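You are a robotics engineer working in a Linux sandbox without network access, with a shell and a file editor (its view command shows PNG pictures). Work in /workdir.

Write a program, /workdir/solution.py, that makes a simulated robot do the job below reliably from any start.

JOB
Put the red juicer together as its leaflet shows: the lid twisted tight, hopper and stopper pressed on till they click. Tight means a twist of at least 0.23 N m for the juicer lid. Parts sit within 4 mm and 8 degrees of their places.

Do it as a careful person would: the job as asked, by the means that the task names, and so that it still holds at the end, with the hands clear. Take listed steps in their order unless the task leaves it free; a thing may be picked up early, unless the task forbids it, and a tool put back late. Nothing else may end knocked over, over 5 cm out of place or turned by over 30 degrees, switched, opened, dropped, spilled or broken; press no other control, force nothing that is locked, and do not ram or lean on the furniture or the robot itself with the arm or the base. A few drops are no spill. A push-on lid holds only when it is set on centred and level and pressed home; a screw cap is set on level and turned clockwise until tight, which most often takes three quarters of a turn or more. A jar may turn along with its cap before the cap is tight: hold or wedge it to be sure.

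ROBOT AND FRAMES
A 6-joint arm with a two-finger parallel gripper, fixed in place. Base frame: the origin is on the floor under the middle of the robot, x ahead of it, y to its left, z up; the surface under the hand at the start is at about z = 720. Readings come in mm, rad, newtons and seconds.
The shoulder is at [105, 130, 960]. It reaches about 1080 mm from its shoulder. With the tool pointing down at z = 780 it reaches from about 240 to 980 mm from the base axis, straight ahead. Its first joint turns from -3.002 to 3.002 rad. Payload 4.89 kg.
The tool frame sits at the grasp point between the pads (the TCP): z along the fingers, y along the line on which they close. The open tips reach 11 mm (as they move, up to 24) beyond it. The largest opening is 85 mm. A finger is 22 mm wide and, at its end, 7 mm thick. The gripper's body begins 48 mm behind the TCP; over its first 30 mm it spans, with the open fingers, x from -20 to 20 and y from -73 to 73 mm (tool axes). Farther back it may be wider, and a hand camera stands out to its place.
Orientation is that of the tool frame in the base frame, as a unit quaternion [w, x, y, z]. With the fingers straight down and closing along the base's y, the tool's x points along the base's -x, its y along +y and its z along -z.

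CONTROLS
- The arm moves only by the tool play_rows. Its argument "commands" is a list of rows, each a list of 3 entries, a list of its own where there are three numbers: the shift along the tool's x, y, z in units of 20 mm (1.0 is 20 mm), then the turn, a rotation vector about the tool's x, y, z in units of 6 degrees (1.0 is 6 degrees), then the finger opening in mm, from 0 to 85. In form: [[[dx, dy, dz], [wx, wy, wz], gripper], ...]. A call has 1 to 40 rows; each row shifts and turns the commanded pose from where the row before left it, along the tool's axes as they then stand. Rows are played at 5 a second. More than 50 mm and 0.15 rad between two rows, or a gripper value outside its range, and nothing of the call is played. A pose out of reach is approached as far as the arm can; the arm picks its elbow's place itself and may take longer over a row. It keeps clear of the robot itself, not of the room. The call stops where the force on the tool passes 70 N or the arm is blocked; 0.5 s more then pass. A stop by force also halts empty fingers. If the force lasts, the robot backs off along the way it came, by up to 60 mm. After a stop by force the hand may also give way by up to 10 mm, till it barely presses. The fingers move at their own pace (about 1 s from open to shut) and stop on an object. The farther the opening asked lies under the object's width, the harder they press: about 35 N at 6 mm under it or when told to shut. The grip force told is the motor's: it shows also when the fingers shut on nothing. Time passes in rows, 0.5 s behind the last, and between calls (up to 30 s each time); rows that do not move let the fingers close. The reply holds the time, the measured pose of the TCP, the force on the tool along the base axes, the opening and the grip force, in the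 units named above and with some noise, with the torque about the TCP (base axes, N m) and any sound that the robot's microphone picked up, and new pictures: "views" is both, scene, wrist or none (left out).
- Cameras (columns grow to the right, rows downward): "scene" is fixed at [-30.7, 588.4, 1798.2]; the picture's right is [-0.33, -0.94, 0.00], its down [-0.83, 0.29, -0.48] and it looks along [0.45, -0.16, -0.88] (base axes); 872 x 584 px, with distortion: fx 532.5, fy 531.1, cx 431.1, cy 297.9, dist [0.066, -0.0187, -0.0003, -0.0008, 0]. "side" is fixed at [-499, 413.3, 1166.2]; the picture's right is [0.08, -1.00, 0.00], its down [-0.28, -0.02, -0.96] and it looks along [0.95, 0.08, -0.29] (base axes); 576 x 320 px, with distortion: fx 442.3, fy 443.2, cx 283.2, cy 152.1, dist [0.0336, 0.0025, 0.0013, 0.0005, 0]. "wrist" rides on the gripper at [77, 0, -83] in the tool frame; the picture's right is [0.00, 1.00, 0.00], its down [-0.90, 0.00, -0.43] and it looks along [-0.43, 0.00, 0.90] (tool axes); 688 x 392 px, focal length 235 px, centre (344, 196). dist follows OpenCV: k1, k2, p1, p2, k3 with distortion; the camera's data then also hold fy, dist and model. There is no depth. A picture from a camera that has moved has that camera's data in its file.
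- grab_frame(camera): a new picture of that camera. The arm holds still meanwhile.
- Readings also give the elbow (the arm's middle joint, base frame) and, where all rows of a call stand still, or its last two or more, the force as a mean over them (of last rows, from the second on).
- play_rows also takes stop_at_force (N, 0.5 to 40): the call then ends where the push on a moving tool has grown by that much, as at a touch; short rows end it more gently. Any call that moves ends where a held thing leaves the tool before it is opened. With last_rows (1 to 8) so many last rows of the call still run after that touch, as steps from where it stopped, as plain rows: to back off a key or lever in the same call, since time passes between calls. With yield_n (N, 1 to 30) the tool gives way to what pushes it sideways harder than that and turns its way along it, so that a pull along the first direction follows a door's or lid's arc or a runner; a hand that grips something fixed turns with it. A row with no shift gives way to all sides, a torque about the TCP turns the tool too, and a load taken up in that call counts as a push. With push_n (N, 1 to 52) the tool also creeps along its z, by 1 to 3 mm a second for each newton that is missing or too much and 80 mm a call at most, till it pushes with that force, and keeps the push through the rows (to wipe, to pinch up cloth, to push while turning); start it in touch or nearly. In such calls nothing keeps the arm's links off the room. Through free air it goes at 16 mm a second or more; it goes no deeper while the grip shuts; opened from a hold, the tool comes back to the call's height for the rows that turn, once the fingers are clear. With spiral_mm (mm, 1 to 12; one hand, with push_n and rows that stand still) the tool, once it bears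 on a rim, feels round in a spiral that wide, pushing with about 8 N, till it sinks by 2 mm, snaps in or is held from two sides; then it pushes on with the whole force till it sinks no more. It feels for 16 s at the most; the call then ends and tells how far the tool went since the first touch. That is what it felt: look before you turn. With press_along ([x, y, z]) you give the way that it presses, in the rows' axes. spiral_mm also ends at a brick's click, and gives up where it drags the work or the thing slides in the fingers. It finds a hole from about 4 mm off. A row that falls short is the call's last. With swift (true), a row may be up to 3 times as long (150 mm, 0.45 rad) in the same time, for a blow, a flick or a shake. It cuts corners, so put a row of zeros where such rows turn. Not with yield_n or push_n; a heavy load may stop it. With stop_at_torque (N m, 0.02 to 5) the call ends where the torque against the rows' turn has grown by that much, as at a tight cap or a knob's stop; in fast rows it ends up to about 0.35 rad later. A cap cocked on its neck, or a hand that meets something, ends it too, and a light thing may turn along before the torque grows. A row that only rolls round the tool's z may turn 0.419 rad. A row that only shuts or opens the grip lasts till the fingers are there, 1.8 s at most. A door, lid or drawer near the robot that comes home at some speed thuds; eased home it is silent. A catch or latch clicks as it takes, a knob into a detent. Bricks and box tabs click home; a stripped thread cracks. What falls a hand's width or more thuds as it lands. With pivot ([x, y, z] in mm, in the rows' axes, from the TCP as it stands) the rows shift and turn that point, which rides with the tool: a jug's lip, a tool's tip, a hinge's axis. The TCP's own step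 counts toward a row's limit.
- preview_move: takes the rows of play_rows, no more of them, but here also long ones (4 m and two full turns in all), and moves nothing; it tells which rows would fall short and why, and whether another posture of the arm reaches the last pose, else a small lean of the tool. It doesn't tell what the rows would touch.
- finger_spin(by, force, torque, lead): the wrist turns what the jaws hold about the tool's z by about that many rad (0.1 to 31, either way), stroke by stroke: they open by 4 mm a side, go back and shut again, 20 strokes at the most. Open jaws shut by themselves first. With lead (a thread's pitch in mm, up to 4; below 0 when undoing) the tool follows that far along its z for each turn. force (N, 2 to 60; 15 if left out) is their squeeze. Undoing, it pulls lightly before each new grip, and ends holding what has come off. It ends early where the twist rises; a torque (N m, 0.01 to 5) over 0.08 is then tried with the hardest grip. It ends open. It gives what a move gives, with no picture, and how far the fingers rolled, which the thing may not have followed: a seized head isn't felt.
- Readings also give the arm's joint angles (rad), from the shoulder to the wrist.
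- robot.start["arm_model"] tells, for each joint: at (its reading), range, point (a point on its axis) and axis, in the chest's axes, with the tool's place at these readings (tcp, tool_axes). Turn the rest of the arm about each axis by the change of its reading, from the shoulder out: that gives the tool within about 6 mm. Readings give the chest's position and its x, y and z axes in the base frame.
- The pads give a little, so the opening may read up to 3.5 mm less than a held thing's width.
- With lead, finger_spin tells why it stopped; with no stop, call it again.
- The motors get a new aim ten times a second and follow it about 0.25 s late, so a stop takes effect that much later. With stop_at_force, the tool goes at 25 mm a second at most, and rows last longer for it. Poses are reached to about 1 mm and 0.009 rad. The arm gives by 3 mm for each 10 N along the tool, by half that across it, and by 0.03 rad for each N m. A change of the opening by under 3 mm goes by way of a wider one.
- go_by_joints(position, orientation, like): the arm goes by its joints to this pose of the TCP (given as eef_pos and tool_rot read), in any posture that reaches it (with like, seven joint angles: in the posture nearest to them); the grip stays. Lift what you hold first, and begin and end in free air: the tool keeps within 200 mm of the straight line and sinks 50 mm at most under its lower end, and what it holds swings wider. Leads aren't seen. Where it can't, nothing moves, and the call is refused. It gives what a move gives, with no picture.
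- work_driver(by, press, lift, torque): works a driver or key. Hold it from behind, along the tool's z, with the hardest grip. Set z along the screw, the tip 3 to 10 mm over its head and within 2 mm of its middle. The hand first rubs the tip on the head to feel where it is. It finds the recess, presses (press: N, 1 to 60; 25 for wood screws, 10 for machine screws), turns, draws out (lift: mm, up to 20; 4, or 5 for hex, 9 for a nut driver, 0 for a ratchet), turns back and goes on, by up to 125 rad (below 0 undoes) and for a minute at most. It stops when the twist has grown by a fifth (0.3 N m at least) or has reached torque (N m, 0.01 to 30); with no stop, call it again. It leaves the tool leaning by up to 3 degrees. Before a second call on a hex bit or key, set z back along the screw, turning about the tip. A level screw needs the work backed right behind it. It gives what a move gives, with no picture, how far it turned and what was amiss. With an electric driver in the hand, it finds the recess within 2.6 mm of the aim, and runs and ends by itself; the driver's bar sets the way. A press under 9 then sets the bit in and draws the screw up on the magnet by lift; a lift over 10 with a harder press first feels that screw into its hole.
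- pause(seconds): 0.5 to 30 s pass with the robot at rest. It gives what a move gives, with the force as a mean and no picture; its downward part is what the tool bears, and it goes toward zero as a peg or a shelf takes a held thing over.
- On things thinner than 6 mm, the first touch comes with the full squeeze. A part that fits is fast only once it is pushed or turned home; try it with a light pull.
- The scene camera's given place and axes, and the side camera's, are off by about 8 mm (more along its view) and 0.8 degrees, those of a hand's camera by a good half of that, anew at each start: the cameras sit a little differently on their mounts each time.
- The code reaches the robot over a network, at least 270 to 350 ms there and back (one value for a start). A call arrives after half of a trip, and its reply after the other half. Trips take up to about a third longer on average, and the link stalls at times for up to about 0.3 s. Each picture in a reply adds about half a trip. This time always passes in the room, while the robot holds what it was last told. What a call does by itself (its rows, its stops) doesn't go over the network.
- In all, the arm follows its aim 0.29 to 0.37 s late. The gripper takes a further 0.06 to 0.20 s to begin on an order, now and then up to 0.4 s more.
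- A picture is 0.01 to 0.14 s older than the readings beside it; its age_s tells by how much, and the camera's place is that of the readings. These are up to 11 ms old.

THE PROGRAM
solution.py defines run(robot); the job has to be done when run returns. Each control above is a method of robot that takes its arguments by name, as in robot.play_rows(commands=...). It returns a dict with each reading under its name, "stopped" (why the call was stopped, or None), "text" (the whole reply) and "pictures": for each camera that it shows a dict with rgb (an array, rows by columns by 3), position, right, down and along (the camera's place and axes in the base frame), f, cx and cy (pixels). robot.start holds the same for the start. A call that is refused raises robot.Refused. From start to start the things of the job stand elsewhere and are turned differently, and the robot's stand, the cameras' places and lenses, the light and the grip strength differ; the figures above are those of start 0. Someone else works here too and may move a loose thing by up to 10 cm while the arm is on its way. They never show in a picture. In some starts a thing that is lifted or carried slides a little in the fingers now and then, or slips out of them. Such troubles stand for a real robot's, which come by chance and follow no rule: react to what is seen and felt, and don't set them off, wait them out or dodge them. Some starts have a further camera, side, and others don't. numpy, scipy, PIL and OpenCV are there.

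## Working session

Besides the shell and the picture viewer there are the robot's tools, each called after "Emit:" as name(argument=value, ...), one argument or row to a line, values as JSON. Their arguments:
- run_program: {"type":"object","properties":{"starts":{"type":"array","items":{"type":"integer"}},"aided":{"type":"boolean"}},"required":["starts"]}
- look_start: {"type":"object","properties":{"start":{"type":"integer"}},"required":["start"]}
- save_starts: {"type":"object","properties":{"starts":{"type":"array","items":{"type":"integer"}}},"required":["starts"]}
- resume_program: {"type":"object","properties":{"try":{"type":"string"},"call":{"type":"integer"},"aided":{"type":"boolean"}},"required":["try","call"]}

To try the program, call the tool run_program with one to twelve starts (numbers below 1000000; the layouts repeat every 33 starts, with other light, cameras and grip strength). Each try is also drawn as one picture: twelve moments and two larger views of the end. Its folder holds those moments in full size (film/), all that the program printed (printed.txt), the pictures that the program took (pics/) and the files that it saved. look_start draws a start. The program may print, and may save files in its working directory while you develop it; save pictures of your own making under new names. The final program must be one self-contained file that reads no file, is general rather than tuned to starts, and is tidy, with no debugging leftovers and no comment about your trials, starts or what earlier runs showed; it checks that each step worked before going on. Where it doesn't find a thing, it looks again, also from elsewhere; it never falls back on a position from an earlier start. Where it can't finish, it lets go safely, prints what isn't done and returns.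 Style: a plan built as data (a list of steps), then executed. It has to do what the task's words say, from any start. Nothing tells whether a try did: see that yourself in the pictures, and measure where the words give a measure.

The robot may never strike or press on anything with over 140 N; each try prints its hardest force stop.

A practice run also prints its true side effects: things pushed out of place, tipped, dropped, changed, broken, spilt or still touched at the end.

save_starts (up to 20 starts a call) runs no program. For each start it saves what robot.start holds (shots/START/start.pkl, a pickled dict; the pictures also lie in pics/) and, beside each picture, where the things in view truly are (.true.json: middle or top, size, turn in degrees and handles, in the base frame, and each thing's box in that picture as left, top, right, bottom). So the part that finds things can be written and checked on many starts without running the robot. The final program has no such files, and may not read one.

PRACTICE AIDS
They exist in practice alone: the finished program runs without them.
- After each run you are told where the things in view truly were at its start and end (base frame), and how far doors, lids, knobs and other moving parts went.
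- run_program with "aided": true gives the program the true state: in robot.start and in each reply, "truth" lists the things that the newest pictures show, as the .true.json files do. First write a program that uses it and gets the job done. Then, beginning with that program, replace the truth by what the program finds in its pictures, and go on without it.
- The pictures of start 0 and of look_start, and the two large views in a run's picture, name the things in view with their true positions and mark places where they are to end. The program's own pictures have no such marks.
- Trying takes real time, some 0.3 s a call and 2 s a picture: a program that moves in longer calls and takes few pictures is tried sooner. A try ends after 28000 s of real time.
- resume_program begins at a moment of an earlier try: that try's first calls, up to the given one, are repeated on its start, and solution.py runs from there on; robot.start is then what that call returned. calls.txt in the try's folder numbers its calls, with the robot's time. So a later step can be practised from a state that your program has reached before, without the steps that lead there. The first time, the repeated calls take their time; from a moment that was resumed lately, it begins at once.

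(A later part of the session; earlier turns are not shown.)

```bash
cd /workdir && cat src/d_arm.py
```

```text
# ---------------------------------------------------------------- the arm

class Kinematics:
    """The six-joint arm in the posture of its start, elbow up."""

    GIRTH = 50.0

    def __init__(self, start):
        model = start["arm_model"]
        points = np.array(model["point"]) + start["chest position"]
        side = np.array(model["axis"][1])
        self.foot = points[0]
        self.offset = (points[5] - self.foot) @ side
        flat = points - np.outer(points @ side, side)
        self.upper, self.fore = length(flat[3] - flat[1]), length(flat[4] - flat[3])
        to_tool = np.array(model["tcp"]) - model["point"][5]
        self.wrist, self.hand = abs(to_tool @ model["axis"][5]), abs(to_tool @ model["axis"][6])
        self.roll_limit = np.degrees(model["range"][6][1])

    def joints(self, positions, pointing):
        """The arm's sideways axis, the axis of its fifth joint, and the places of the wrist's joints."""
        centre = positions - self.hand * pointing
        x, y = (centre - self.foot)[..., 0], (centre - self.foot)[..., 1]
        first = np.arctan2(y, x) - np.arcsin(np.clip(self.offset / np.hypot(x, y), -1, 1))
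        side = np.stack([-np.sin(first), np.cos(first), 0 * first], -1)
        fifth = unit(np.cross(side, pointing))
        return side, fifth, centre, centre + self.wrist * fifth

    def roll(self, tools):
        """The last joint's angle in degrees; at 0 the camera is on the robot's side."""
        fifth = self.joints(tools[..., :3, 3], tools[..., :3, 2])[1]
        return np.degrees(np.arctan2(-np.sum(fifth * tools[..., :3, 1], -1), np.sum(fifth * tools[..., :3, 0], -1)))

    def tool(self, position, pointing, roll):
        fifth = self.joints(position, pointing)[1]
        return pose(position, np.c_[fifth, np.cross(pointing, fifth), pointing]) @ turn("z", roll)

    def forearm(self, side, joint):
        """The arm's forward direction, its stretch from shoulder to wrist, and the forearm's slope."""
        ahead = np.cross(side, UP)
        out, up = np.sum((joint - self.foot) * ahead, -1), joint[..., 2] - self.foot[2]
        span = np.hypot(out, up)
        bend = np.arccos(np.clip((span ** 2 + self.fore ** 2 - self.upper ** 2) / (2 * span * self.fore), -1, 1))
        return ahead, out, span, np.arctan2(up, out) - bend

    def margin(self, tools):
        """How far poses are from the arm's limits, roughly in mm; negative beyond them."""
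        pointing = tools[..., :3, 2]
        side, fifth, _, joint = self.joints(tools[..., :3, 3], pointing)
        ahead, out, span, slope = self.forearm(side, joint)
        wrist = np.degrees(np.arctan2(-fifth[..., 2], -np.sum(fifth * ahead, -1)) - slope)
        return np.min([self.upper + self.fore - 9 - span, out - 215,
                       3 * (self.roll_limit - 4 - np.abs(self.roll(tools))),
                       3 * (angle(pointing, side) - 28), 3 * (angle(pointing, -side) - 28),
                       3 * (wrist + 50), 3 * (150 - wrist)], axis=0)

    def balls(self, tools):
        """Centres of balls of radius `GIRTH` that hold the wrist and the forearm."""
        pointing = tools[..., :3, 2]
        side, fifth, centre, joint = self.joints(tools[..., :3, 3], pointing)
        ahead, _, _, slope = self.forearm(side, joint)
        back = -np.cos(slope)[..., None] * ahead - np.sin(slope)[..., None] * UP
        links = [(centre, pointing, (-22, 15, 50)), (joint, fifth, (-60, -20, 22)), (joint, -side, (40, 80, 120, 158)),
                 (joint - 128 * side, back, (45, 90, 135, 180, 225))]
        return np.stack([start + distance * way for start, way, distances in links for distance in distances], -2)

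    def swept(self, degrees):
        """A turn about the arm's first joint."""
        return shift(*self.foot) @ turn("z", degrees) @ shift(*-self.foot)

    def between(self, start, end, step=40.0, degrees=8.0):
        """Poses from one to another: in a straight line if the arm can, or else round its first joint."""
        rolls, least = self.roll(np.array([start, end])), min(self.margin(start), self.margin(end), 0) - 5
        for arc in (0.0, heading(end[:3, 3] - self.foot) - heading(start[:3, 3] - self.foot)):
            last = self.swept(-arc) @ end
            turned = angle(start[:3, 2], last[:3, 2]) + abs(rolls[1] - rolls[0]) + abs(arc)
            count = int(max(length(end[:3, 3] - start[:3, 3]) / step, turned / degrees)) + 1
            tilt = cv2.Rodrigues(swing(start[:3, 2], last[:3, 2]))[0].ravel()
            poses = [self.swept(t * arc) @ self.tool(start[:3, 3] + t * (last - start)[:3, 3],
                                                     spin(t * tilt) @ start[:3, 2], np.interp(t, (0, 1), rolls))
                     for t in np.arange(1, count + 1) / count]
            if self.margin(np.array(poses)).min() > least:
                break
        return poses


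class Arm:
    """Moves the tool through poses and keeps the newest readings."""

    def __init__(self, robot):
        self.robot, self.kinematics = robot, Kinematics(robot.start)
        self.mount = pose(LENS, LENS_AXES)
        self.opening, self.clicked = 85.0, False
        self.note(robot.start)
        self.aim = self.tool.copy()

    def note(self, reply):
        self.reply = reply
        self.clicked |= "snap" in reply["text"] or "click" in reply["text"]
        w, x, y, z = reply["tool_rot"]
        self.tool = pose(reply["eef_pos"], Rotation.from_quat([x, y, z, w]).as_matrix())
        self.width, self.stopped = reply["gripper_width"], reply["stopped"]
        picture = reply["pictures"].get("wrist")
        self.view = picture and View(picture, reply["eef_pos"], self.width, self.mount)
        if picture:
            self.tool = self.view.tool

    def order(self, control, **arguments):
        try:
            self.note(getattr(self.robot, control)(**arguments))
        except self.robot.Refused as refusal:
            raise Trouble(f"a move was refused ({refusal})") from refusal

    def rows(self, poses):
        rows, last = [], self.aim
        for target in poses:
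            step = inverse(last) @ target
            rotation = Rotation.from_matrix(step[:3, :3]).as_rotvec(degrees=True)
            count = int(max(length(step[:3, 3]) / 48, length(rotation) / 8.4)) + 1
            for index in range(count):
                way = step[:3, 3] @ spin(np.radians(rotation) * index / count)
                rows.append([(way / count / 20).tolist(), (rotation / count / 6).tolist(), float(self.opening)])
            last = target
        return rows

    def follow(self, poses, look=False, **options):
        """Pass through the poses; gives False if the arm was stopped on the way."""
        rows = self.rows([*poses, poses[-1]] if look else poses)
        for first in range(0, len(rows), 40):
            views = "wrist" if look and first + 40 >= len(rows) else "none"
            self.order("play_rows", commands=rows[first:first + 40], views=views, **options)
            if self.stopped:
                self.aim = self.tool.copy()
                return False
        self.aim = poses[-1].copy()
        if length(self.tool[:3, 3] - self.aim[:3, 3]) > 4 or options.get("push_n"):
            self.aim = self.tool.copy()
        return True

    def look(self):
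        self.follow([self.aim], look=True)
        return self.view

    def toward(self, target):
        """The aim that takes the measured pose to the target."""
        return target @ inverse(self.tool) @ self.aim

    def settle(self, target, point, within=0.5):
        """Go to a pose nearby, and correct till a point of the tool frame lies where it should, seen from above."""
        for attempt in range(5):
            error = carry(self.tool, point) - carry(target, point)
            if length(error[:2]) < within * (1 + 0.15 * attempt) and abs(error[2]) < 2:
                break
            aim = self.toward(target)
            if not self.follow([aim, aim], stop_at_force=6):
                break

    def set_fingers(self, opening, rows=2):
        self.opening = float(np.clip(opening, 0, 85))
        self.follow([self.aim] * rows)

    def push(self, way, force, poses=None, **options):
        """Bear on something along a direction of the base frame, standing still or passing through poses."""
        self.follow(poses or [self.aim] * 8, push_n=force, press_along=(way @ self.aim[:3, :3]).tolist(), **options)

    def twist(self, torque):
        """Screw on what stands between the fingers; gives the angle turned and whether the torque was reached."""
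        self.order("finger_spin", by=8, force=30, torque=torque, lead=3)
        self.aim, self.opening = self.tool.copy(), self.width
        return self.reply.get("fingers rolled", 0), "torque" in (self.stopped or "")
```

```bash
cd /workdir && cat src/h_job.py
```

```text
# ---------------------------------------------------------------- handling parts

class Hand:
    """Picks parts up, carries them and sets them down."""

    def __init__(self, eyes, chooser):
        self.eyes, self.chooser = eyes, chooser
        self.pilot, self.arm, self.room = eyes.pilot, eyes.arm, eyes.room
        self.name = self.grip = self.held = None   # what is held, how, and its pose in the tool frame
        self.origin = None                         # where it was picked up
        self.usual = 0.0                           # how well it has matched in the fingers
        self.failed = []                           # tool poses at which a grip has failed

    def pick(self, name, grip, on_part, views):
        arm, planned = self.arm, self.room.places[name] @ on_part
        arm.opening = grip.opening
        view = self.pilot.travel(planned @ shift(z=-APPROACH), look=True)
        self.eyes.measure(name, [*views, view], start=2, twins=False)
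        self.expect(name, view)
        target = self.room.places[name] @ on_part
        if length(spread_out(np.array([target - planned]), hand_skin(grip.opening))).max() > 30:
            raise Trouble(f"the {name} does not lie as it seemed to")
        if arm.follow([arm.toward(target @ shift(z=-9))], stop_at_force=6):
            arm.follow([arm.toward(target)], look=True, stop_at_force=6)
        self.expect(name, arm.view or arm.look())
        if length(arm.tool[:3, 3] - target[:3, 3]) > 4:
            self.failed.append(target)
            raise Trouble(f"the fingers met something on their way to the {name}")
        arm.set_fingers(grip.width - 8, 4)
        if abs(arm.width - grip.width) > 3.2:
            self.failed.append(target)
            arm.set_fingers(grip.opening, 3)
            raise Trouble(f"the fingers missed the {name}")
        self.name, self.grip, self.origin = name, grip, self.room.places.pop(name)
        self.held = inverse(arm.tool) @ self.origin
        self.usual, arm.opening = 0.0, 0.0
        arm.follow([shift(z=10) @ arm.aim, shift(z=35) @ arm.aim], look=True)
        self.remeasure()

    def expect(self, name, view):
        shape, others = SHAPES[name], self.room.others(name)
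        place = self.room.places[name]
        if fit(shape, place, [view], others, 2, (0.3,) * 6)[1] < 0.22:
            raise Trouble(f"the {name} is no longer where it was")

    def holds(self):
        return self.name is not None and self.arm.width > max(self.grip.width - 5, 1.5)

    def remeasure(self):
        """Measure how the part sits in the fingers, where it may have slid."""
        if not self.holds():
            raise Trouble(f"the {self.name} has slipped out")
        shape, tool, views = SHAPES[self.name], self.arm.tool, [self.arm.view]
        others = [(other, place) for other, place in self.eyes.known() if length(place[:2, 3] - tool[:2, 3]) < 200]
        rock = 0.4 if self.grip.width > 15 else 2.0  # pads on both sides of a part keep it parallel
        frame, score = fit(shape, tool @ self.held, views, others, 3, (3, 1, 3, rock, 3, 2), tool[:3, :3])
        if score < max(0.85 * self.usual, 0.4):
            pads = tool @ shift(z=tip_reach(self.arm.width) - 8)
            for sunk in (0, 6, 12):
                for swung in (-24, -12, 0, 12, 24):
                    guess = shift(z=-sunk) @ pads @ turn("y", swung) @ inverse(pads) @ tool @ self.held
                    slid, slid_score = fit(shape, guess, views, others, 6, (6, 2, 6, 2 * rock, 8, 3), tool[:3, :3])
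                    if slid_score > score + 0.03:
                        frame, score = slid, slid_score
        self.usual = max(self.usual, score)
        self.held = inverse(tool) @ frame
        self.pilot.load = carry(self.held, shape.skin)

    def height(self, seat):
        return (self.arm.tool @ self.held)[2, 3] - seat.frame[2, 3]

    def over(self, seat, height):
        return shift(z=height) @ seat.frame @ inverse(self.held)

    def bring(self, seat):
        """Carry the part over its seat; gives the seat as it suits the way the part is then held."""
        for _ in range(4):
            before = self.held
            suited = self.chooser.turned(self.name, self.grip, inverse(self.held), seat)[1]
            if suited is None:
                break
            self.pilot.travel(self.over(suited, seat.entry + 16), look=True)
            self.remeasure()
            if length(carry(before, SHAPES[self.name].skin) - self.pilot.load).max() < 4:
                return suited
            seat = replace(seat, frame=suited.frame)
        raise Trouble(f"the {self.name} sits badly in the fingers")

    def lower(self, seat):
        """Set the part into its seat by touch; where it bears on a rim, feel round for the way in."""
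        arm, enough = self.arm, 3.5 + 1.2 * seat.drop
        for attempt, allowed in enumerate((1.0, 1.4, 5.0)):
            arm.settle(self.over(seat, seat.entry + 3), self.held[:3, 3])
            end = seat.drop - (4 if seat.drop < 3 else 1)
            free = arm.follow([arm.toward(self.over(seat, end))], look=True, stop_at_force=5)
            self.remeasure()
            if self.height(seat) > enough and not free:
                if attempt or not seat.keyed:
                    arm.push(-UP, 10, spiral_mm=4)
                if seat.keyed:
                    self.find_key(seat, enough)
                arm.look()
                self.remeasure()
            on_rim = seat.drop and not free and self.height(seat) > seat.entry - 2.5
            caught = on_rim and length((arm.tool @ self.held - seat.frame)[:2, 3]) > allowed
            if self.height(seat) < enough and not caught:
                if free and seat.drop:
                    arm.settle(self.over(seat, end), self.held[:3, 3], within=1.0)
                return
            arm.follow([shift(z=seat.entry + 8 - self.height(seat)) @ arm.aim], look=True)
            self.remeasure()
        raise Trouble(f"the {self.name} does not go into its place")

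    def find_key(self, seat, enough):
        """Turn the part bit by bit under a light push, till it sinks over the flats of the shaft."""
        arm, first, stops = self.arm, self.height(seat), 0
        ends = np.array([about(arm.tool @ self.held, degrees) @ inverse(self.held) for degrees in (70, -70)])
        way = 1 - 2 * self.chooser.costs(ends, hand_skin(self.grip.width), self.name, 0).argmin()
        for _ in range(12):
            if self.height(seat) < enough or stops > 3 or not self.holds():
                break
            sinking = self.height(seat) < first - 3
            degrees = way * (3 if sinking else 7)
            arm.push(-UP, 9, [about(arm.aim @ self.held, degrees * min(share, 1)) @ inverse(self.held)
                              for share in np.arange(1, 8) / 3], stop_at_torque=0.2)
            if arm.stopped or sinking:  # it has caught the flats already
                way, stops = -way, stops + 1

    def lay_down(self):
        """Lower the part, however it is held, till it touches, and let it go."""
        arm = self.arm
        arm.follow([shift(z=self.room.board - arm.aim[2, 3]) @ arm.aim], stop_at_force=4)
        self.let_go()

    def let_go(self):
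        self.room.places[self.name] = self.arm.tool @ self.held
        self.arm.set_fingers(self.grip.release, 3)
        self.forget()
        self.withdraw()

    def forget(self):
        self.name, self.pilot.load = None, np.zeros((0, 3))

    def withdraw(self):
        """Draw the empty fingers back till they can open wide."""
        arm, hand = self.arm, hand_skin(85)
        poses = [arm.aim @ shift(z=-distance) for distance in range(15, 100, 15)]
        poses = [tool for tool in poses if self.pilot.kinematics.margin(tool) > -5] or poses[:1]
        gaps = self.room.clearance(spread_out(np.array(poses), hand), enough=10).min(axis=1)
        arm.follow([poses[np.argmax(gaps + 0.01 * (np.arange(len(poses)) > 1))]], stop_at_force=12)
        arm.opening = 85.0


# ---------------------------------------------------------------- the job

TWIST = 0.35  # N m; the lid has to take 0.23


@dataclass
class Step:
    part: str
    onto: str
    at: tuple          # where the part's foot ends, in the frame of what takes it
    entry: float       # how far above that the two first meet
    drop: float = 0.0  # how far above that the fingers let go at the least
    finish: str = ""   # "key", "twist", "press", or "tap" should it hang askew
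    spread: int = 0    # the opening of the fingers that press or tap


PLAN = [
    Step("pulp cup", "base", (-POCKET, 0, 10), entry=4),
    Step("juice jug", "base", (POCKET, 0, 10), entry=4),
    Step("froth sieve", "juice jug", (0, 0, 76), entry=13),
    Step("bowl", "base", (0, 0, 135), entry=40),
    Step("hub seal", "bowl", (0, 0, 5), entry=11, drop=8, finish="tap", spread=26),
    Step("wiper frame", "bowl", (0, 0, 4.5), entry=64, drop=18),
    Step("strainer", "bowl", (0, 0, 5), entry=63),
    Step("auger", "bowl", (0, 0, 16), entry=64, finish="key"),
    Step("lid", "bowl", (0, 0, 57), entry=12, finish="twist"),
    Step("hopper", "lid", (0, 0, 71.5), entry=14, finish="press", spread=85),
    Step("pusher", "hopper", (0, 0, -31), entry=50),
    Step("stopper", "bowl", (SPOUT_HOLE, 0, 10.5), entry=8, finish="press"),
]
LAST_LOOK = [step for step in PLAN if step.part in ("pulp cup", "froth sieve")]  # they lie loose under the work


class Fitter:
    """Carries out the steps of the plan."""

    def __init__(self, robot):
        self.arm, self.room = Arm(robot), Room()
        self.pilot = Pilot(self.arm, self.room)
        self.eyes, self.chooser = Eyes(self.pilot), Chooser(self.room, self.arm.kinematics)
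        self.hand = Hand(self.eyes, self.chooser)
        self.left, self.shut_in = list(PLAN), []

    def seat(self, step):
        onto = levelled(SHAPES[step.onto], self.room.places[step.onto])
        return Seat(onto @ shift(*step.at), step.entry, step.drop, SHAPES[step.part].repeats, step.finish == "key")

    def take_stock(self):
        """Find the parts, and note those that the growing juicer would shut in."""
        for survey in 2 * SURVEYS:
            if any(step.part not in self.room.places for step in PLAN):
                self.eyes.survey([name for name in SHAPES if name not in self.room.places], *survey)
        now = dict(self.room.places)
        base = now["base"][:2, 3]
        behind = [name for name, place in now.items() if place[:2, 3] @ unit(base) > length(base) - 100]
        for step in PLAN:
            seat = self.seat(step)
            if step.part in behind and not self.chooser.choose(step.part, seat):
                self.shut_in.append(step.part)
            self.room.places[step.part] = seat.frame
        self.room.places = now

    def clear_ahead(self):
        """Bring those parts forward, as soon as they can be gripped."""
        for name in list(self.shut_in):
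            if name not in self.room.places or self.way_aside(name):
                self.set_aside(name, self.eyes.locate(name))

    def spare_seats(self, name):
        """Free places on the board before the juicer, with the part upright or else on its side."""
        shape, base = SHAPES[name], self.room.bench
        spots = np.array([carry(base, (along, -195 + shape.radius + behind, 0))
                          for along in range(-400, 401, 20) for behind in (5, 25, 45, 65)])
        gaps = self.room.clearance(spots + 12 * UP, skip=(name,), floor=-np.inf, enough=shape.radius + 80)
        worth = gaps - 0.1 * np.abs(length(spots[:, :2]) - 620)
        chosen = []
        for index in np.argsort(-worth):
            if gaps[index] > shape.radius + 15 and all(length(spots[index] - spot) > 90 for spot in chosen):
                chosen.append(spots[index])
        for rest in sorted(shape.rests()[:-1], key=lambda rest: angle(rest[:3, 2], UP)):
            for spot in chosen[:3]:
                yield Seat(shift(*spot) @ shift(*-carry(rest, shape.middle)[:2]) @ rest, entry=2)

    def way_aside(self, name):
        """A grip and a free place that suit each other; None if there are none."""
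        choices = (self.chooser.choose(name, seat, self.hand.failed, among)
                   for among in (GRIPS[name], awkward(GRIPS[name])) for seat in self.spare_seats(name))
        return next(filter(None, choices), None)

    def set_aside(self, name, views):
        """Stand a part where it can be gripped better, or else a loose part that is in the way of that."""
        if choice := self.way_aside(name):
            return self.move(name, choice, views, choice[2])
        places = self.room.places
        for other in [step.part for step in self.left if step.part != name and step.part in places]:
            if length(places[other][:2, 3] - places[name][:2, 3]) < 220:
                place = places.pop(other)
                helps = self.way_aside(name)
                places[other] = place
                if helps and self.way_aside(other):
                    return self.set_aside(other, self.eyes.locate(other))
        raise Trouble(f"the {name} can't be gripped where it lies")

    def move(self, name, choice, views, seat):
        grip, on_part, suited = choice
        self.hand.pick(name, grip, on_part, views)
        self.hand.lower(self.hand.bring(replace(seat, frame=suited.frame)))
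        self.hand.let_go()
        self.shut_in = [other for other in self.shut_in if other != name]

    def sits(self, step):
        """Whether the part, as last measured, lies in its seat."""
        shape, seat = SHAPES[step.part], self.seat(step)
        error = inverse(seat.frame) @ self.room.places[step.part]
        off = carry(error, shape.middle) - shape.middle
        turned = (heading(error[:3, 0]) + shape.repeats / 2) % shape.repeats - shape.repeats / 2 if shape.repeats else 0
        if step.finish == "press" and self.arm.clicked:
            return length(off) < 7
        return length(off) < 3.6 and angle(error[:3, 2], UP) < 3.2 and abs(turned) < 6

    def near(self, step, beside, lean):
        """Whether the part is on or over its seat, to within so many mm and degrees."""
        place = self.room.places[step.part]
        return length((place - self.seat(step).frame)[:2, 3]) < beside and angle(place[:3, 2], UP) < lean

    def look(self, step):
        """Find the part. If it seems to lie just beside its seat, measure anew what takes it."""
        views = self.eyes.locate(step.part)
        if self.near(step, 12, 12) and not self.sits(step):
            self.eyes.follow_up(step.onto, views)
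        return views

    def carry_out(self, step):
        name = step.part
        self.clear_ahead()
        views = self.look(step)
        if step.finish == "tap" and self.near(step, 5, 35) and not self.sits(step):
            views = self.press(step, (8,))
        if not self.sits(step):
            if name == "stopper":
                self.aim_at_spout()
            for left in (3, 2, 1, 0):
                if choice := self.chooser.choose(name, self.seat(step), self.hand.failed):
                    break
                if not left:
                    raise Trouble(f"no grip on the {name} suits its place")
                self.set_aside(name, views)
                views = self.eyes.locate(name)
            self.arm.clicked = False
            self.move(name, choice, views, self.seat(step))
            self.room.places[name] = self.nearest_seat(step)
            self.look(step)
        if step.finish == "press" and not self.arm.clicked and self.near(step, 4, 8):
            self.press(step, (12, 20, 30))
        if not self.sits(step):
            raise Trouble(f"the {name} does not sit in its place")
        if step.finish == "twist":
            self.twist(step)

    def nearest_seat(self, step):
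        """The seat's pose, turned as the part was when it was let go."""
        frame = self.seat(step).frame
        return about(frame, heading(self.room.places[step.part][:3, 0]) - heading(frame[:3, 0]))

    def aim_at_spout(self):
        """Measure anew how the bowl is turned, which the lid's twist may have changed."""
        shape, bowl = SHAPES["bowl"], self.room.places["bowl"]
        hole = carry(bowl, (SPOUT_HOLE, 0, 18))
        views = [self.pilot.look_at(hole, 150, -bowl[:3, :3] @ (0.5, side, 1)) for side in (-0.3, 0.3)]
        spout = replace(shape, edges=shape.edges[shape.edges[:, 0] > 66], flanks=())
        frame, score = fit(spout, bowl, views, self.room.others("bowl"), 5, (2, 2, 1, 0.02, 0.02, 2))
        if score > 0.25:
            self.room.places["bowl"] = frame

    def twist(self, step):
        arm, lid = self.arm, self.room.places[step.part]
        arm.opening = 64.0
        tool = arm.kinematics.tool(carry(lid, (0, 0, 58 + tip_reach(46))), -UP, -60)
        self.pilot.travel(tool @ shift(z=-APPROACH))
        arm.follow([arm.toward(tool @ shift(z=-5))], stop_at_force=6)
        arm.settle(tool, (0, 0, 0), within=0.7)
        tight = any(arm.twist(TWIST)[1] for _ in range(3)) and arm.twist(TWIST)[1]
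        self.hand.withdraw()
        self.look(step)
        if not (tight and self.sits(step)):
            raise Trouble(f"the {step.part} is not tight")

    def press(self, step, forces):
        """Press on a part from above, on its higher side and ever harder, till it clicks; gives new views of it."""
        arm, place = self.arm, self.room.places[step.part]
        arm.opening = step.spread
        top = carry(place, (0, 0, SHAPES[step.part].height))
        tools = np.array([shift(*top) @ turn("z", yaw) @ turn("y", 180 + lean) @ shift(z=-tip_reach(step.spread))
                          for lean in ([0] if step.spread else [12, 24, 36]) for yaw in range(0, 360, 15)])
        costs = self.chooser.costs(shift(z=2) @ tools, hand_skin(step.spread), step.part, 25)
        costs += 60 * np.abs(tools[:, :2, 0] @ place[:2, 2])
        if np.isinf(costs.min()):
            raise Trouble(f"the {step.part} can't be reached for pressing")
        self.pilot.travel(shift(z=25) @ tools[costs.argmin()])
        arm.follow([arm.toward(shift(z=-4) @ tools[costs.argmin()])], stop_at_force=4)
        for force in forces:
            if not arm.clicked:
                arm.push(-UP, force)
        arm.follow([shift(z=30) @ arm.aim])
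        self.hand.withdraw()
        return self.look(step)

    def put_back(self, upright):
        """Take the held part to a free place or else back, and stand it up if that is asked and can be done."""
        hand = self.hand
        self.arm.follow([shift(z=10) @ self.arm.aim], look=True)
        hand.remeasure()
        seats = [*self.spare_seats(hand.name), Seat(hand.origin, entry=2, repeats=360)]
        for seat in seats if upright else ():
            if self.chooser.turned(hand.name, hand.grip, inverse(hand.held), seat)[1]:
                hand.lower(hand.bring(seat))
                return hand.let_go()
        over = self.arm.kinematics.tool(seats[0].frame[:3, 3] + (SHAPES[hand.name].reach + 40) * UP, -UP, 0)
        self.pilot.travel(over @ shift(*-self.pilot.load.mean(axis=0)))
        hand.lay_down()

    def recover(self, first):
        """Get the hand empty and clear after a mishap."""
        hand = self.hand
        if hand.holds():
            self.put_back(upright=first)
        elif hand.name:
            name, below = hand.name, (self.arm.tool @ hand.held)[:3, 3] * (1, 1, 0) + self.room.board * UP
            hand.forget()
            hand.withdraw()
            self.eyes.locate(name, below)
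        else:
            hand.withdraw()

    def persist(self, action, tries=7):
        """Do something, and after a mishap tidy up and do it again."""
        for left in range(tries - 1, -1, -1):
            try:
                return action()
            except Trouble as trouble:
                print(trouble)
                for attempt in range(3):
                    try:
                        self.recover(first=not attempt)
                        break
                    except Trouble as further:
                        print(further)
                if not left or self.hand.name:
                    raise

    def retire(self):
        """Set down what is still held, and take the hand up and away from the juicer."""
        if self.hand.holds():
            self.hand.lay_down()
        self.pilot.travel(self.arm.kinematics.tool(np.array([450, 0, self.room.board + 380]), -UP, 0))


def run(robot):
    fitter = Fitter(robot)
    left = fitter.left
    try:
        fitter.persist(fitter.eyes.find_base, tries=2)
        fitter.persist(fitter.take_stock, tries=2)
        for steps in (PLAN, LAST_LOOK):
            left[:] = steps
            while left:
                fitter.arm.clicked = False
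                fitter.persist(lambda: fitter.carry_out(left[0]))
                left.pop(0)
    except Trouble as trouble:
        print(f"Giving up: {trouble}.")
    try:
        fitter.retire()
    except Trouble as trouble:
        print(f"The hand is not clear: {trouble}.")
    print("Not done: " + ", ".join(step.part for step in left) if left else "The juicer is put together.")
```

```bash
cd /workdir && cat src/a_shapes.py
```

```text
"""Put the slow juicer together in the order of its leaflet.

Each part is known by its shape. The program finds it by fitting the edges of that shape to
pictures of the hand camera, chooses a grip that suits both where the part lies and where it
goes, measures it again in the fingers, sets it down by touch and looks whether it sits.

Lengths are in mm. A pose is a 4 x 4 matrix in the base frame. A part's own frame has its
origin in the middle of its foot and z upward.
"""
from dataclasses import dataclass, replace
from itertools import islice

import cv2
import numpy as np
from scipy.ndimage import maximum_filter
from scipy.spatial.transform import Rotation

UP = np.array([0.0, 0.0, 1.0])
BOARD = 8.0  # thickness of the board on which the juicer stands


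class Trouble(Exception):
    """A step did not go as it should."""


# ---------------------------------------------------------------- poses

def pose(position=(0, 0, 0), axes=None):
    result = np.eye(4)
    result[:3, 3] = position
    if axes is not None:
        result[:3, :3] = axes
    return result


def shift(x=0.0, y=0.0, z=0.0):
    return pose((x, y, z))


def turn(axis, degrees):
    return pose(axes=Rotation.from_euler(axis, degrees, degrees=True).as_matrix())


def about(frame, degrees):
    """A pose turned about the vertical through its origin."""
    return pose(frame[:3, 3], turn("z", degrees)[:3, :3] @ frame[:3, :3])


def spin(vector):
    return cv2.Rodrigues(np.asarray(vector, float))[0]


def inverse(frame):
    return pose(-frame[:3, 3] @ frame[:3, :3], frame[:3, :3].T)


def carry(frame, points):
    return np.asarray(points, float) @ frame[:3, :3].T + frame[:3, 3]


def length(vectors):
    return np.sqrt(np.sum(np.square(vectors), axis=-1))


def unit(vectors):
    return vectors / (length(vectors)[..., None] + 1e-12)


def angle(a, b):
    return np.degrees(np.arccos(np.clip(np.sum(unit(a) * unit(b), axis=-1), -1, 1)))


def heading(vector):
    return np.degrees(np.arctan2(vector[1], vector[0]))


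def swing(start, end):
    """The shortest rotation that takes one direction to another."""
    return spin(unit(np.cross(start, end)) * np.radians(angle(start, end)))


# ---------------------------------------------------------------- shapes

class Solid:
    """A profile of (r, z) corners, swept round an axis or round a rectangle of half sizes `core`."""

    CELL = 0.5

    def __init__(self, profile, core=(0, 0), at=(0, 0), square=False, clear=False):
        self.core, self.at = np.array(core, float), np.array(at, float)
        self.square, self.clear = square, clear
        corners = np.array(profile, float)
        self.top_corner = corners.max(0)
        self.profile = corners.copy()
        corners[corners[:, 0] == 0, 0] = -min(core) - 20
        self.low = corners.min(0) - 6
        r, z = np.meshgrid(*(np.arange(a, b + 6, self.CELL) for a, b in zip(self.low, corners.max(0))),
                           indexing="ij")
        outline = corners.astype(np.float32)
        self.table = -np.array([cv2.pointPolygonTest(outline, point, True)
                                for point in zip(r.ravel(), z.ravel())], np.float32).reshape(r.shape)

    def distance(self, points):
        x = np.abs(points[..., 0] - self.at[0]) - self.core[0]
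        y = np.abs(points[..., 1] - self.at[1]) - self.core[1]
        r = np.maximum(x, y)
        if not self.square:
            r = np.hypot(np.maximum(x, 0), np.maximum(y, 0)) + np.minimum(r, 0)
        i, j = (r - self.low[0]) / self.CELL, (points[..., 2] - self.low[1]) / self.CELL
        row, column = np.clip(i, 0, self.table.shape[0] - 1), np.clip(j, 0, self.table.shape[1] - 1)
        return (self.table[(row + 0.5).astype(int), (column + 0.5).astype(int)]
                + np.hypot(i - row, j - column) * self.CELL)

    def skin(self, step=9.0):
        closed = np.vstack([self.profile, self.profile[:1]])
        rings = [ring(r, z, self.core, self.at, self.square, step)[:, :3]
                 for a, b in zip(closed, closed[1:]) if a[0] or b[0]
                 for r, z in np.linspace(a, b, int(length(b - a) / step) + 1, endpoint=False)]
        return np.vstack(rings)


def line(start, end, step=3.0):
    """Edge samples as rows of position and direction."""
    start, end = np.array(start, float), np.array(end, float)
    count = max(2, int(length(end - start) / step))
    along = (np.arange(count)[:, None] + 0.5) / count
    return np.hstack([start + along * (end - start), np.tile(unit(end - start), (count, 1))])


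def ring(r, z, core=(0, 0), at=(0, 0), square=False, step=3.0):
    """Edge samples of a level circle, or of a rectangle with round or square corners."""
    a, b = core
    pieces = []
    if not square:
        count = 4 * int(np.clip(np.pi * r / 2 / step, 2 if a else 6, 18))
        t = (np.arange(count) + 0.5) * 2 * np.pi / count
        c, s = np.cos(t), np.sin(t)
        pieces.append(np.c_[r * c + a * np.sign(c), r * s + b * np.sign(s), 0 * t + z, -s, c, 0 * t])
    if a:
        x, y = (a + r, b + r) if square else (a, b)
        for side in (-1, 1):
            pieces.append(line((-x, side * (b + r), z), (x, side * (b + r), z), step))
            pieces.append(line((side * (a + r), -y, z), (side * (a + r), y, z), step))
    return np.vstack(pieces) + [at[0], at[1], 0, 0, 0, 0]


def rings(corners, **sweep):
    return np.vstack([ring(r, z, **sweep) for r, z in corners])


def post(r, low, high, inner=0.0):
    return [(inner, low), (r, low), (r, high), (inner, high)]


@dataclass
class Shape:
    solids: list
    edges: np.ndarray     # sharp edges
    flanks: tuple = ()    # round walls, whose outline depends on the view: (r, z, r, z[, x, y])
    paint: tuple = ()     # a colour and points that have it
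    repeats: int = 0      # after which turn, in degrees, it looks the same again; 0 if it is round
    twins: tuple = ()     # turns about its middle that leave it looking much the same

    def __post_init__(self):
        self.skin = np.vstack([solid.skin() for solid in self.solids])
        self.height = self.skin[:, 2].max()
        self.radius = length(self.skin[:, :2]).max()
        self.middle = np.array([0, 0, self.height / 2])
        self.reach = length(self.skin - self.middle).max()

    def rests(self):
        """The poses in which it lies still on level ground: upright, on its sides and upside down."""
        tipped, weight = [], self.skin.mean(axis=0)
        for yaw in {0: [0], 180: [0, 90], 360: [90]}[self.repeats]:
            side = carry(turn("z", yaw), [*self.skin, weight])[:, ::2].astype(np.float32)
            hull = cv2.convexHull(side[:-1])[:, 0]
            for a, b in zip(hull, np.roll(hull, -1, axis=0)):
                lean, size = heading(b - a), length(b - a)
                if 15 < lean < 165 and size > 8 and -3 < (side[-1] - a) @ unit(b - a) < size + 3:
                    tipped.append(turn("y", lean) @ turn("z", yaw))
        return [self.grounded(rest) for rest in [np.eye(4), *tipped, turn("y", 180)]]

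    def grounded(self, turned):
        return shift(z=-carry(turned, self.skin)[:, 2].min()) @ turned

    def distance(self, points):
        return np.min([solid.distance(points) for solid in self.solids], axis=0)

    def hides(self, points, eye, own=False):
        """Which points the shape hides from an eye, both in its frame. Clear walls hide only its own."""
        hidden = np.zeros(len(points), bool)
        opaque = [solid for solid in self.solids if own or not solid.clear]
        way = unit(eye - points)
        nearest = np.sum((self.middle - points) * way, axis=1)
        near = length(points + np.maximum(nearest, 0)[:, None] * way - self.middle) < self.reach
        if opaque and near.any():
            steps = np.maximum(nearest[near] - self.reach, 0)[:, None] + np.arange(1.5, 2 * self.reach, 1.7)
            rays = points[near, None] + steps[..., None] * way[near, None]
            for solid in opaque:
                hidden[near] |= solid.distance(rays).min(axis=1) < -0.55
        return hidden

    def outline(self, eye):
        """All edges, with the outlines that the round walls have for this eye."""
        pieces = [self.edges]
        for r0, z0, r1, z1, *at in self.flanks:
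            at = np.array([*(at or (0, 0)), 0.0])
            x, y, z = eye - at
            cosine = (r0 + (r1 - r0) * (z - z0) / (z1 - z0)) / (np.hypot(x, y) + 1e-6)
            if abs(cosine) < 0.9:
                for side in (-1, 1):
                    t = np.arctan2(y, x) + side * np.arccos(cosine)
                    out = np.array([np.cos(t), np.sin(t), 0])
                    if np.all(out * at >= 0):
                        pieces.append(line(at + r0 * out + z0 * UP, at + r1 * out + z1 * UP, 2.5))
        return np.vstack(pieces)


POCKET = 115.0       # from the juicer's axis to the middle of a pocket in its tray
SPOUT_HOLE = 96.5    # from the bowl's axis to the hole for the stopper
UPSIDE_DOWN = (turn("x", 180),)
LABELS = np.vstack([line((side * 100, y, 9), (side * 140, y, 9)) for side in (-1, 1) for y in (-53, -50, -47)])


def beaker(clear):
    sweep = dict(core=(32, 19))
    wall = Solid([(0, 0), (10, 0), (10, 88), (7.5, 88), (7.5, 3), (0, 3)], clear=clear, **sweep)
    corners = [(10, 3, 10, 85, x, y) for x in (-32, 32) for y in (-19, 19)]
    return Shape([wall], rings([(9.6, 87.6), (7.4, 87.8), (9.3, 0.5)], **sweep), corners,
                 ("clear" if clear else "dark", rings([(7.4, 50), (7.4, 70), (10.1, 45)], step=9, **sweep)), 180,
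                 UPSIDE_DOWN)


def juicer_base():
    tray, pocket = dict(core=(128, 26), square=True), dict(core=(33, 20), square=True)
    solids = [Solid([(0, 8), (64, 8), (64, 135), (0, 135)]), Solid(post(64, 135, 146.5, 60.4)),
              Solid(post(5, 135, 175)), Solid(post(40, 0, 8), **tray)]
    collar = rings([(63.7, 146.3), (61.8, 146.5), (60.4, 135)])
    edges = [collar[np.abs(collar[:, 1]) > 21], rings([(64, 123), (64, 8)]),
             rings([(39.7, 7.7), (40, 0)], step=5, **tray)]
    for x in (-POCKET, POCKET):
        solids.append(Solid(post(14, 8, 13, 10.5), at=(x, 0), **pocket))
        edges.append(rings([(11.9, 13)], at=(x, 0), step=5, **pocket))
    return Shape(solids, np.vstack(edges), [(64, 10, 64, 144), (4.7, 138, 4.7, 172)],
                 ("red", rings([(64.1, 40), (64.1, 90)], step=12)), 360)


def juicer_bowl():
    juice, pulp = dict(core=(22.3, 5), at=(85, 0), square=True), dict(core=(21, 11), at=(-81.5, 0), square=True)
    solids = [Solid([(7, 0), (59, 0), (59, 68), (56, 68), (56, 4), (7, 4)], clear=True),
              Solid(post(10, 0, 16, 7)), Solid(post(5, 0, 18), **juice), Solid(post(5, 0, 27), **pulp)]
    spouts = np.vstack([rings([(5, 18), (5, 0)], **juice), rings([(5, 27), (5, 0)], **pulp)])
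    spouts = spouts[np.abs(spouts[:, 0]) > 61]
    edges = [rings([(58.8, 68), (56, 68), (59, 0), (10, 16)]), spouts, ring(5.5, 18, at=(SPOUT_HOLE, 0))]
    return Shape(solids, np.vstack(edges), [(59, 3, 59, 65)], ("dark", line((-105, 0, 27), (-70, 0, 27))), 360,
                 tuple(turn("z", yaw) for yaw in range(10, 360, 10)))


def round_shape(profile, edges, flanks, colour, painted, twins=()):
    return Shape([Solid(profile)], rings(edges), flanks, (colour, rings(painted, step=9)), twins=twins)


def froth_sieve():
    sweep = dict(core=(27, 14), square=True)
    frame = Solid([(7.5, 0), (11, 0), (11, 14), (15, 14), (15, 22), (10, 22), (7.5, 19)], **sweep)
    return Shape([frame], rings([(15, 21.7), (7.6, 19), (7.6, 2.5), (15, 14)], **sweep), (),
                 ("orange", ring(12, 22, step=8, **sweep)), 180)


SHAPES = {
    "base": juicer_base(),
    "pulp cup": beaker(clear=False),
    "juice jug": beaker(clear=True),
    "froth sieve": froth_sieve(),
    "bowl": juicer_bowl(),
    "hub seal": round_shape(post(18.7, 0, 10, 11.5), [(18.7, 9.6), (11.5, 9.6), (18.7, 0.4), (11.5, 0.4)], (),
                            "orange", [(15, 10), (15, 0), (18.8, 5)], UPSIDE_DOWN),
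    "wiper frame": Shape([Solid(post(53.5, 43, 53, 48.3)), Solid(post(53.5, 0, 9, 48.3))],
                         rings([(53.5, 53), (48.3, 52), (48.3, 43), (53.5, 43), (48.3, 9), (53.5, 9),
                                (48.3, 0), (52.5, 0)]), (),
                         ("grey", rings([(51, 53), (51, 0), (48.2, 48), (48.2, 4)], step=9)), twins=UPSIDE_DOWN),
    "strainer": round_shape([(32, 0), (34.5, 0), (42, 56), (53.7, 56), (53.7, 75), (44.2, 75), (41.3, 72), (41, 56)],
                            [(53.6, 75), (44.2, 75), (41.3, 72), (53.7, 56), (34.5, 0), (32, 1)],
                            [(53.7, 57, 53.7, 74), (34.8, 2, 42, 54)], "dark", [(41.1, 64), (53.8, 65)]),
    "auger": round_shape([(0, 0), (28.5, 0), (28.5, 46.5), (13, 50), (13, 66.5), (11.5, 68), (0, 68)],
                         [(28.7, 46.7), (12, 67.5), (13, 50), (28.7, 1.5)], [(13, 51, 13, 66)],
                         "amber", [(6, 68), (13.1, 58), (21, 48.5), (28.6, 24), (18, 0)]),
    "lid": round_shape([(61, 0), (64, 0), (64, 35), (23, 35), (23, 85), (19, 85), (19, 32), (61, 32)],
                       [(63.7, 34.4), (22.8, 85), (19.1, 85), (19, 34), (64, 0), (64, 5)],
                       [(23, 37, 23, 83), (64, 6, 64, 33)], "clear", [(42, 35)]),
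    "hopper": round_shape([(23.5, 0), (27, 0), (27, 19), (51, 44), (47, 44), (22, 19), (19.2, 19), (19.2, 14),
                           (23.5, 14)], [(50.8, 44), (46.9, 44), (19.2, 18.7), (27, 0)],
                          [(27, 1, 27, 18), (28, 20, 50, 43)], "dark", [(35, 32), (27.1, 9)]),
    "pusher": round_shape([(0, 0), (18, 0), (18, 52), (22.5, 52), (22.5, 55), (13, 56), (13, 86), (11.3, 88), (0, 88)],
                          [(22.7, 53.6), (11.4, 87.8), (17.8, 0.7), (18, 52)], [(18, 3, 18, 50), (13, 58, 13, 85)],
                          "white", [(6, 88), (18.1, 25), (13.1, 72)]),
    "packing ring": round_shape(post(16, 0, 11, 6), [(15.8, 11), (6, 11), (16, 0)], (), "white", [(11, 11)]),
    "stopper": round_shape([(0, 0), (5.3, 0), (5.3, 9), (9.3, 9), (9.3, 22), (8.4, 23), (0, 23)],
                           [(8.9, 22.7), (9.1, 9.2), (5, 0.3)], [(9.3, 10, 9.3, 22), (5.3, 1, 5.3, 8)],
                           "red", [(4, 23), (9.4, 16), (5.4, 3)]),
}


# ---------------------------------------------------------------- the hand

def tip_reach(opening):
    """How far the finger tips reach beyond the TCP at this opening."""
    return np.sqrt(57.0 ** 2 - (opening / 2 - 5) ** 2) - 32.5


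def hand_pieces(opening):
    """The pads, the fingers' links and the hand, each as its 2 x 2 x 2 corners in the tool frame."""
    y, tip = opening / 2, tip_reach(opening)
    elbow = 62 + 0.15 * y
    links = [(11, (y, tip - 38), (y + 7, tip - 38), (y, tip), (y + 7, tip)),
             (8, (y + 7, tip - 42), (y + 14, tip - 42), (y + 7, tip - 12), (y + 11, tip - 12)),
             (13, (y + 4, tip - 52), (y + 30, tip - 56), (y + 2, tip - 38), (y + 28, tip - 44)),
             (19.5, (6, -78), (20, -82), (y + 1, tip - 41), (y + 13, tip - 42)),
             (13, (elbow - 14, -88), (elbow + 1, -88), (y + 18, tip - 50), (y + 32, tip - 50)),
             (9, (30, -95), (elbow, -95), (30, -70), (elbow, -72))]
    fingers = [[(x, side * b, c) for x in (-half, half) for b, c in corners]
               for half, *corners in links for side in (-1, 1)]
    boxes = [((-20, 20), (-19, 19), (-80, -50)), ((-32, 32), (-38, 38), (-92, -70)),
             ((-57, -35), (-16, 16), (-122, -68)), ((38, 103), (-16, 16), (-122, -72))]
    body = [[(a, b, c) for a in xs for c in zs for b in ys] for xs, ys, zs in boxes]
    return np.array(fingers + body, float).reshape(-1, 2, 2, 2, 3)


def hand_skin(opening):
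    """Points on the hand and on its camera, in the tool frame."""
    points = [rings([(40, z) for z in range(-190, -90, 16)], step=14)[:, :3]]
    for corners in hand_pieces(opening):
        front = corners[..., 2].max()
        step = 6 if front > 10 else 11 if front > -60 else 17
        shares = [np.linspace(0, 1, int(length(np.diff(corners, axis=axis)).max() / step) + 2) for axis in range(3)]
        grid = np.einsum("ai,bj,ck,ijkn->abcn", *(np.c_[1 - share, share] for share in shares), corners)
        outside = np.ones(grid.shape[:3], bool)
        outside[1:-1, 1:-1, 1:-1] = False
        points.append(grid[outside])
    return np.vstack(points)
```

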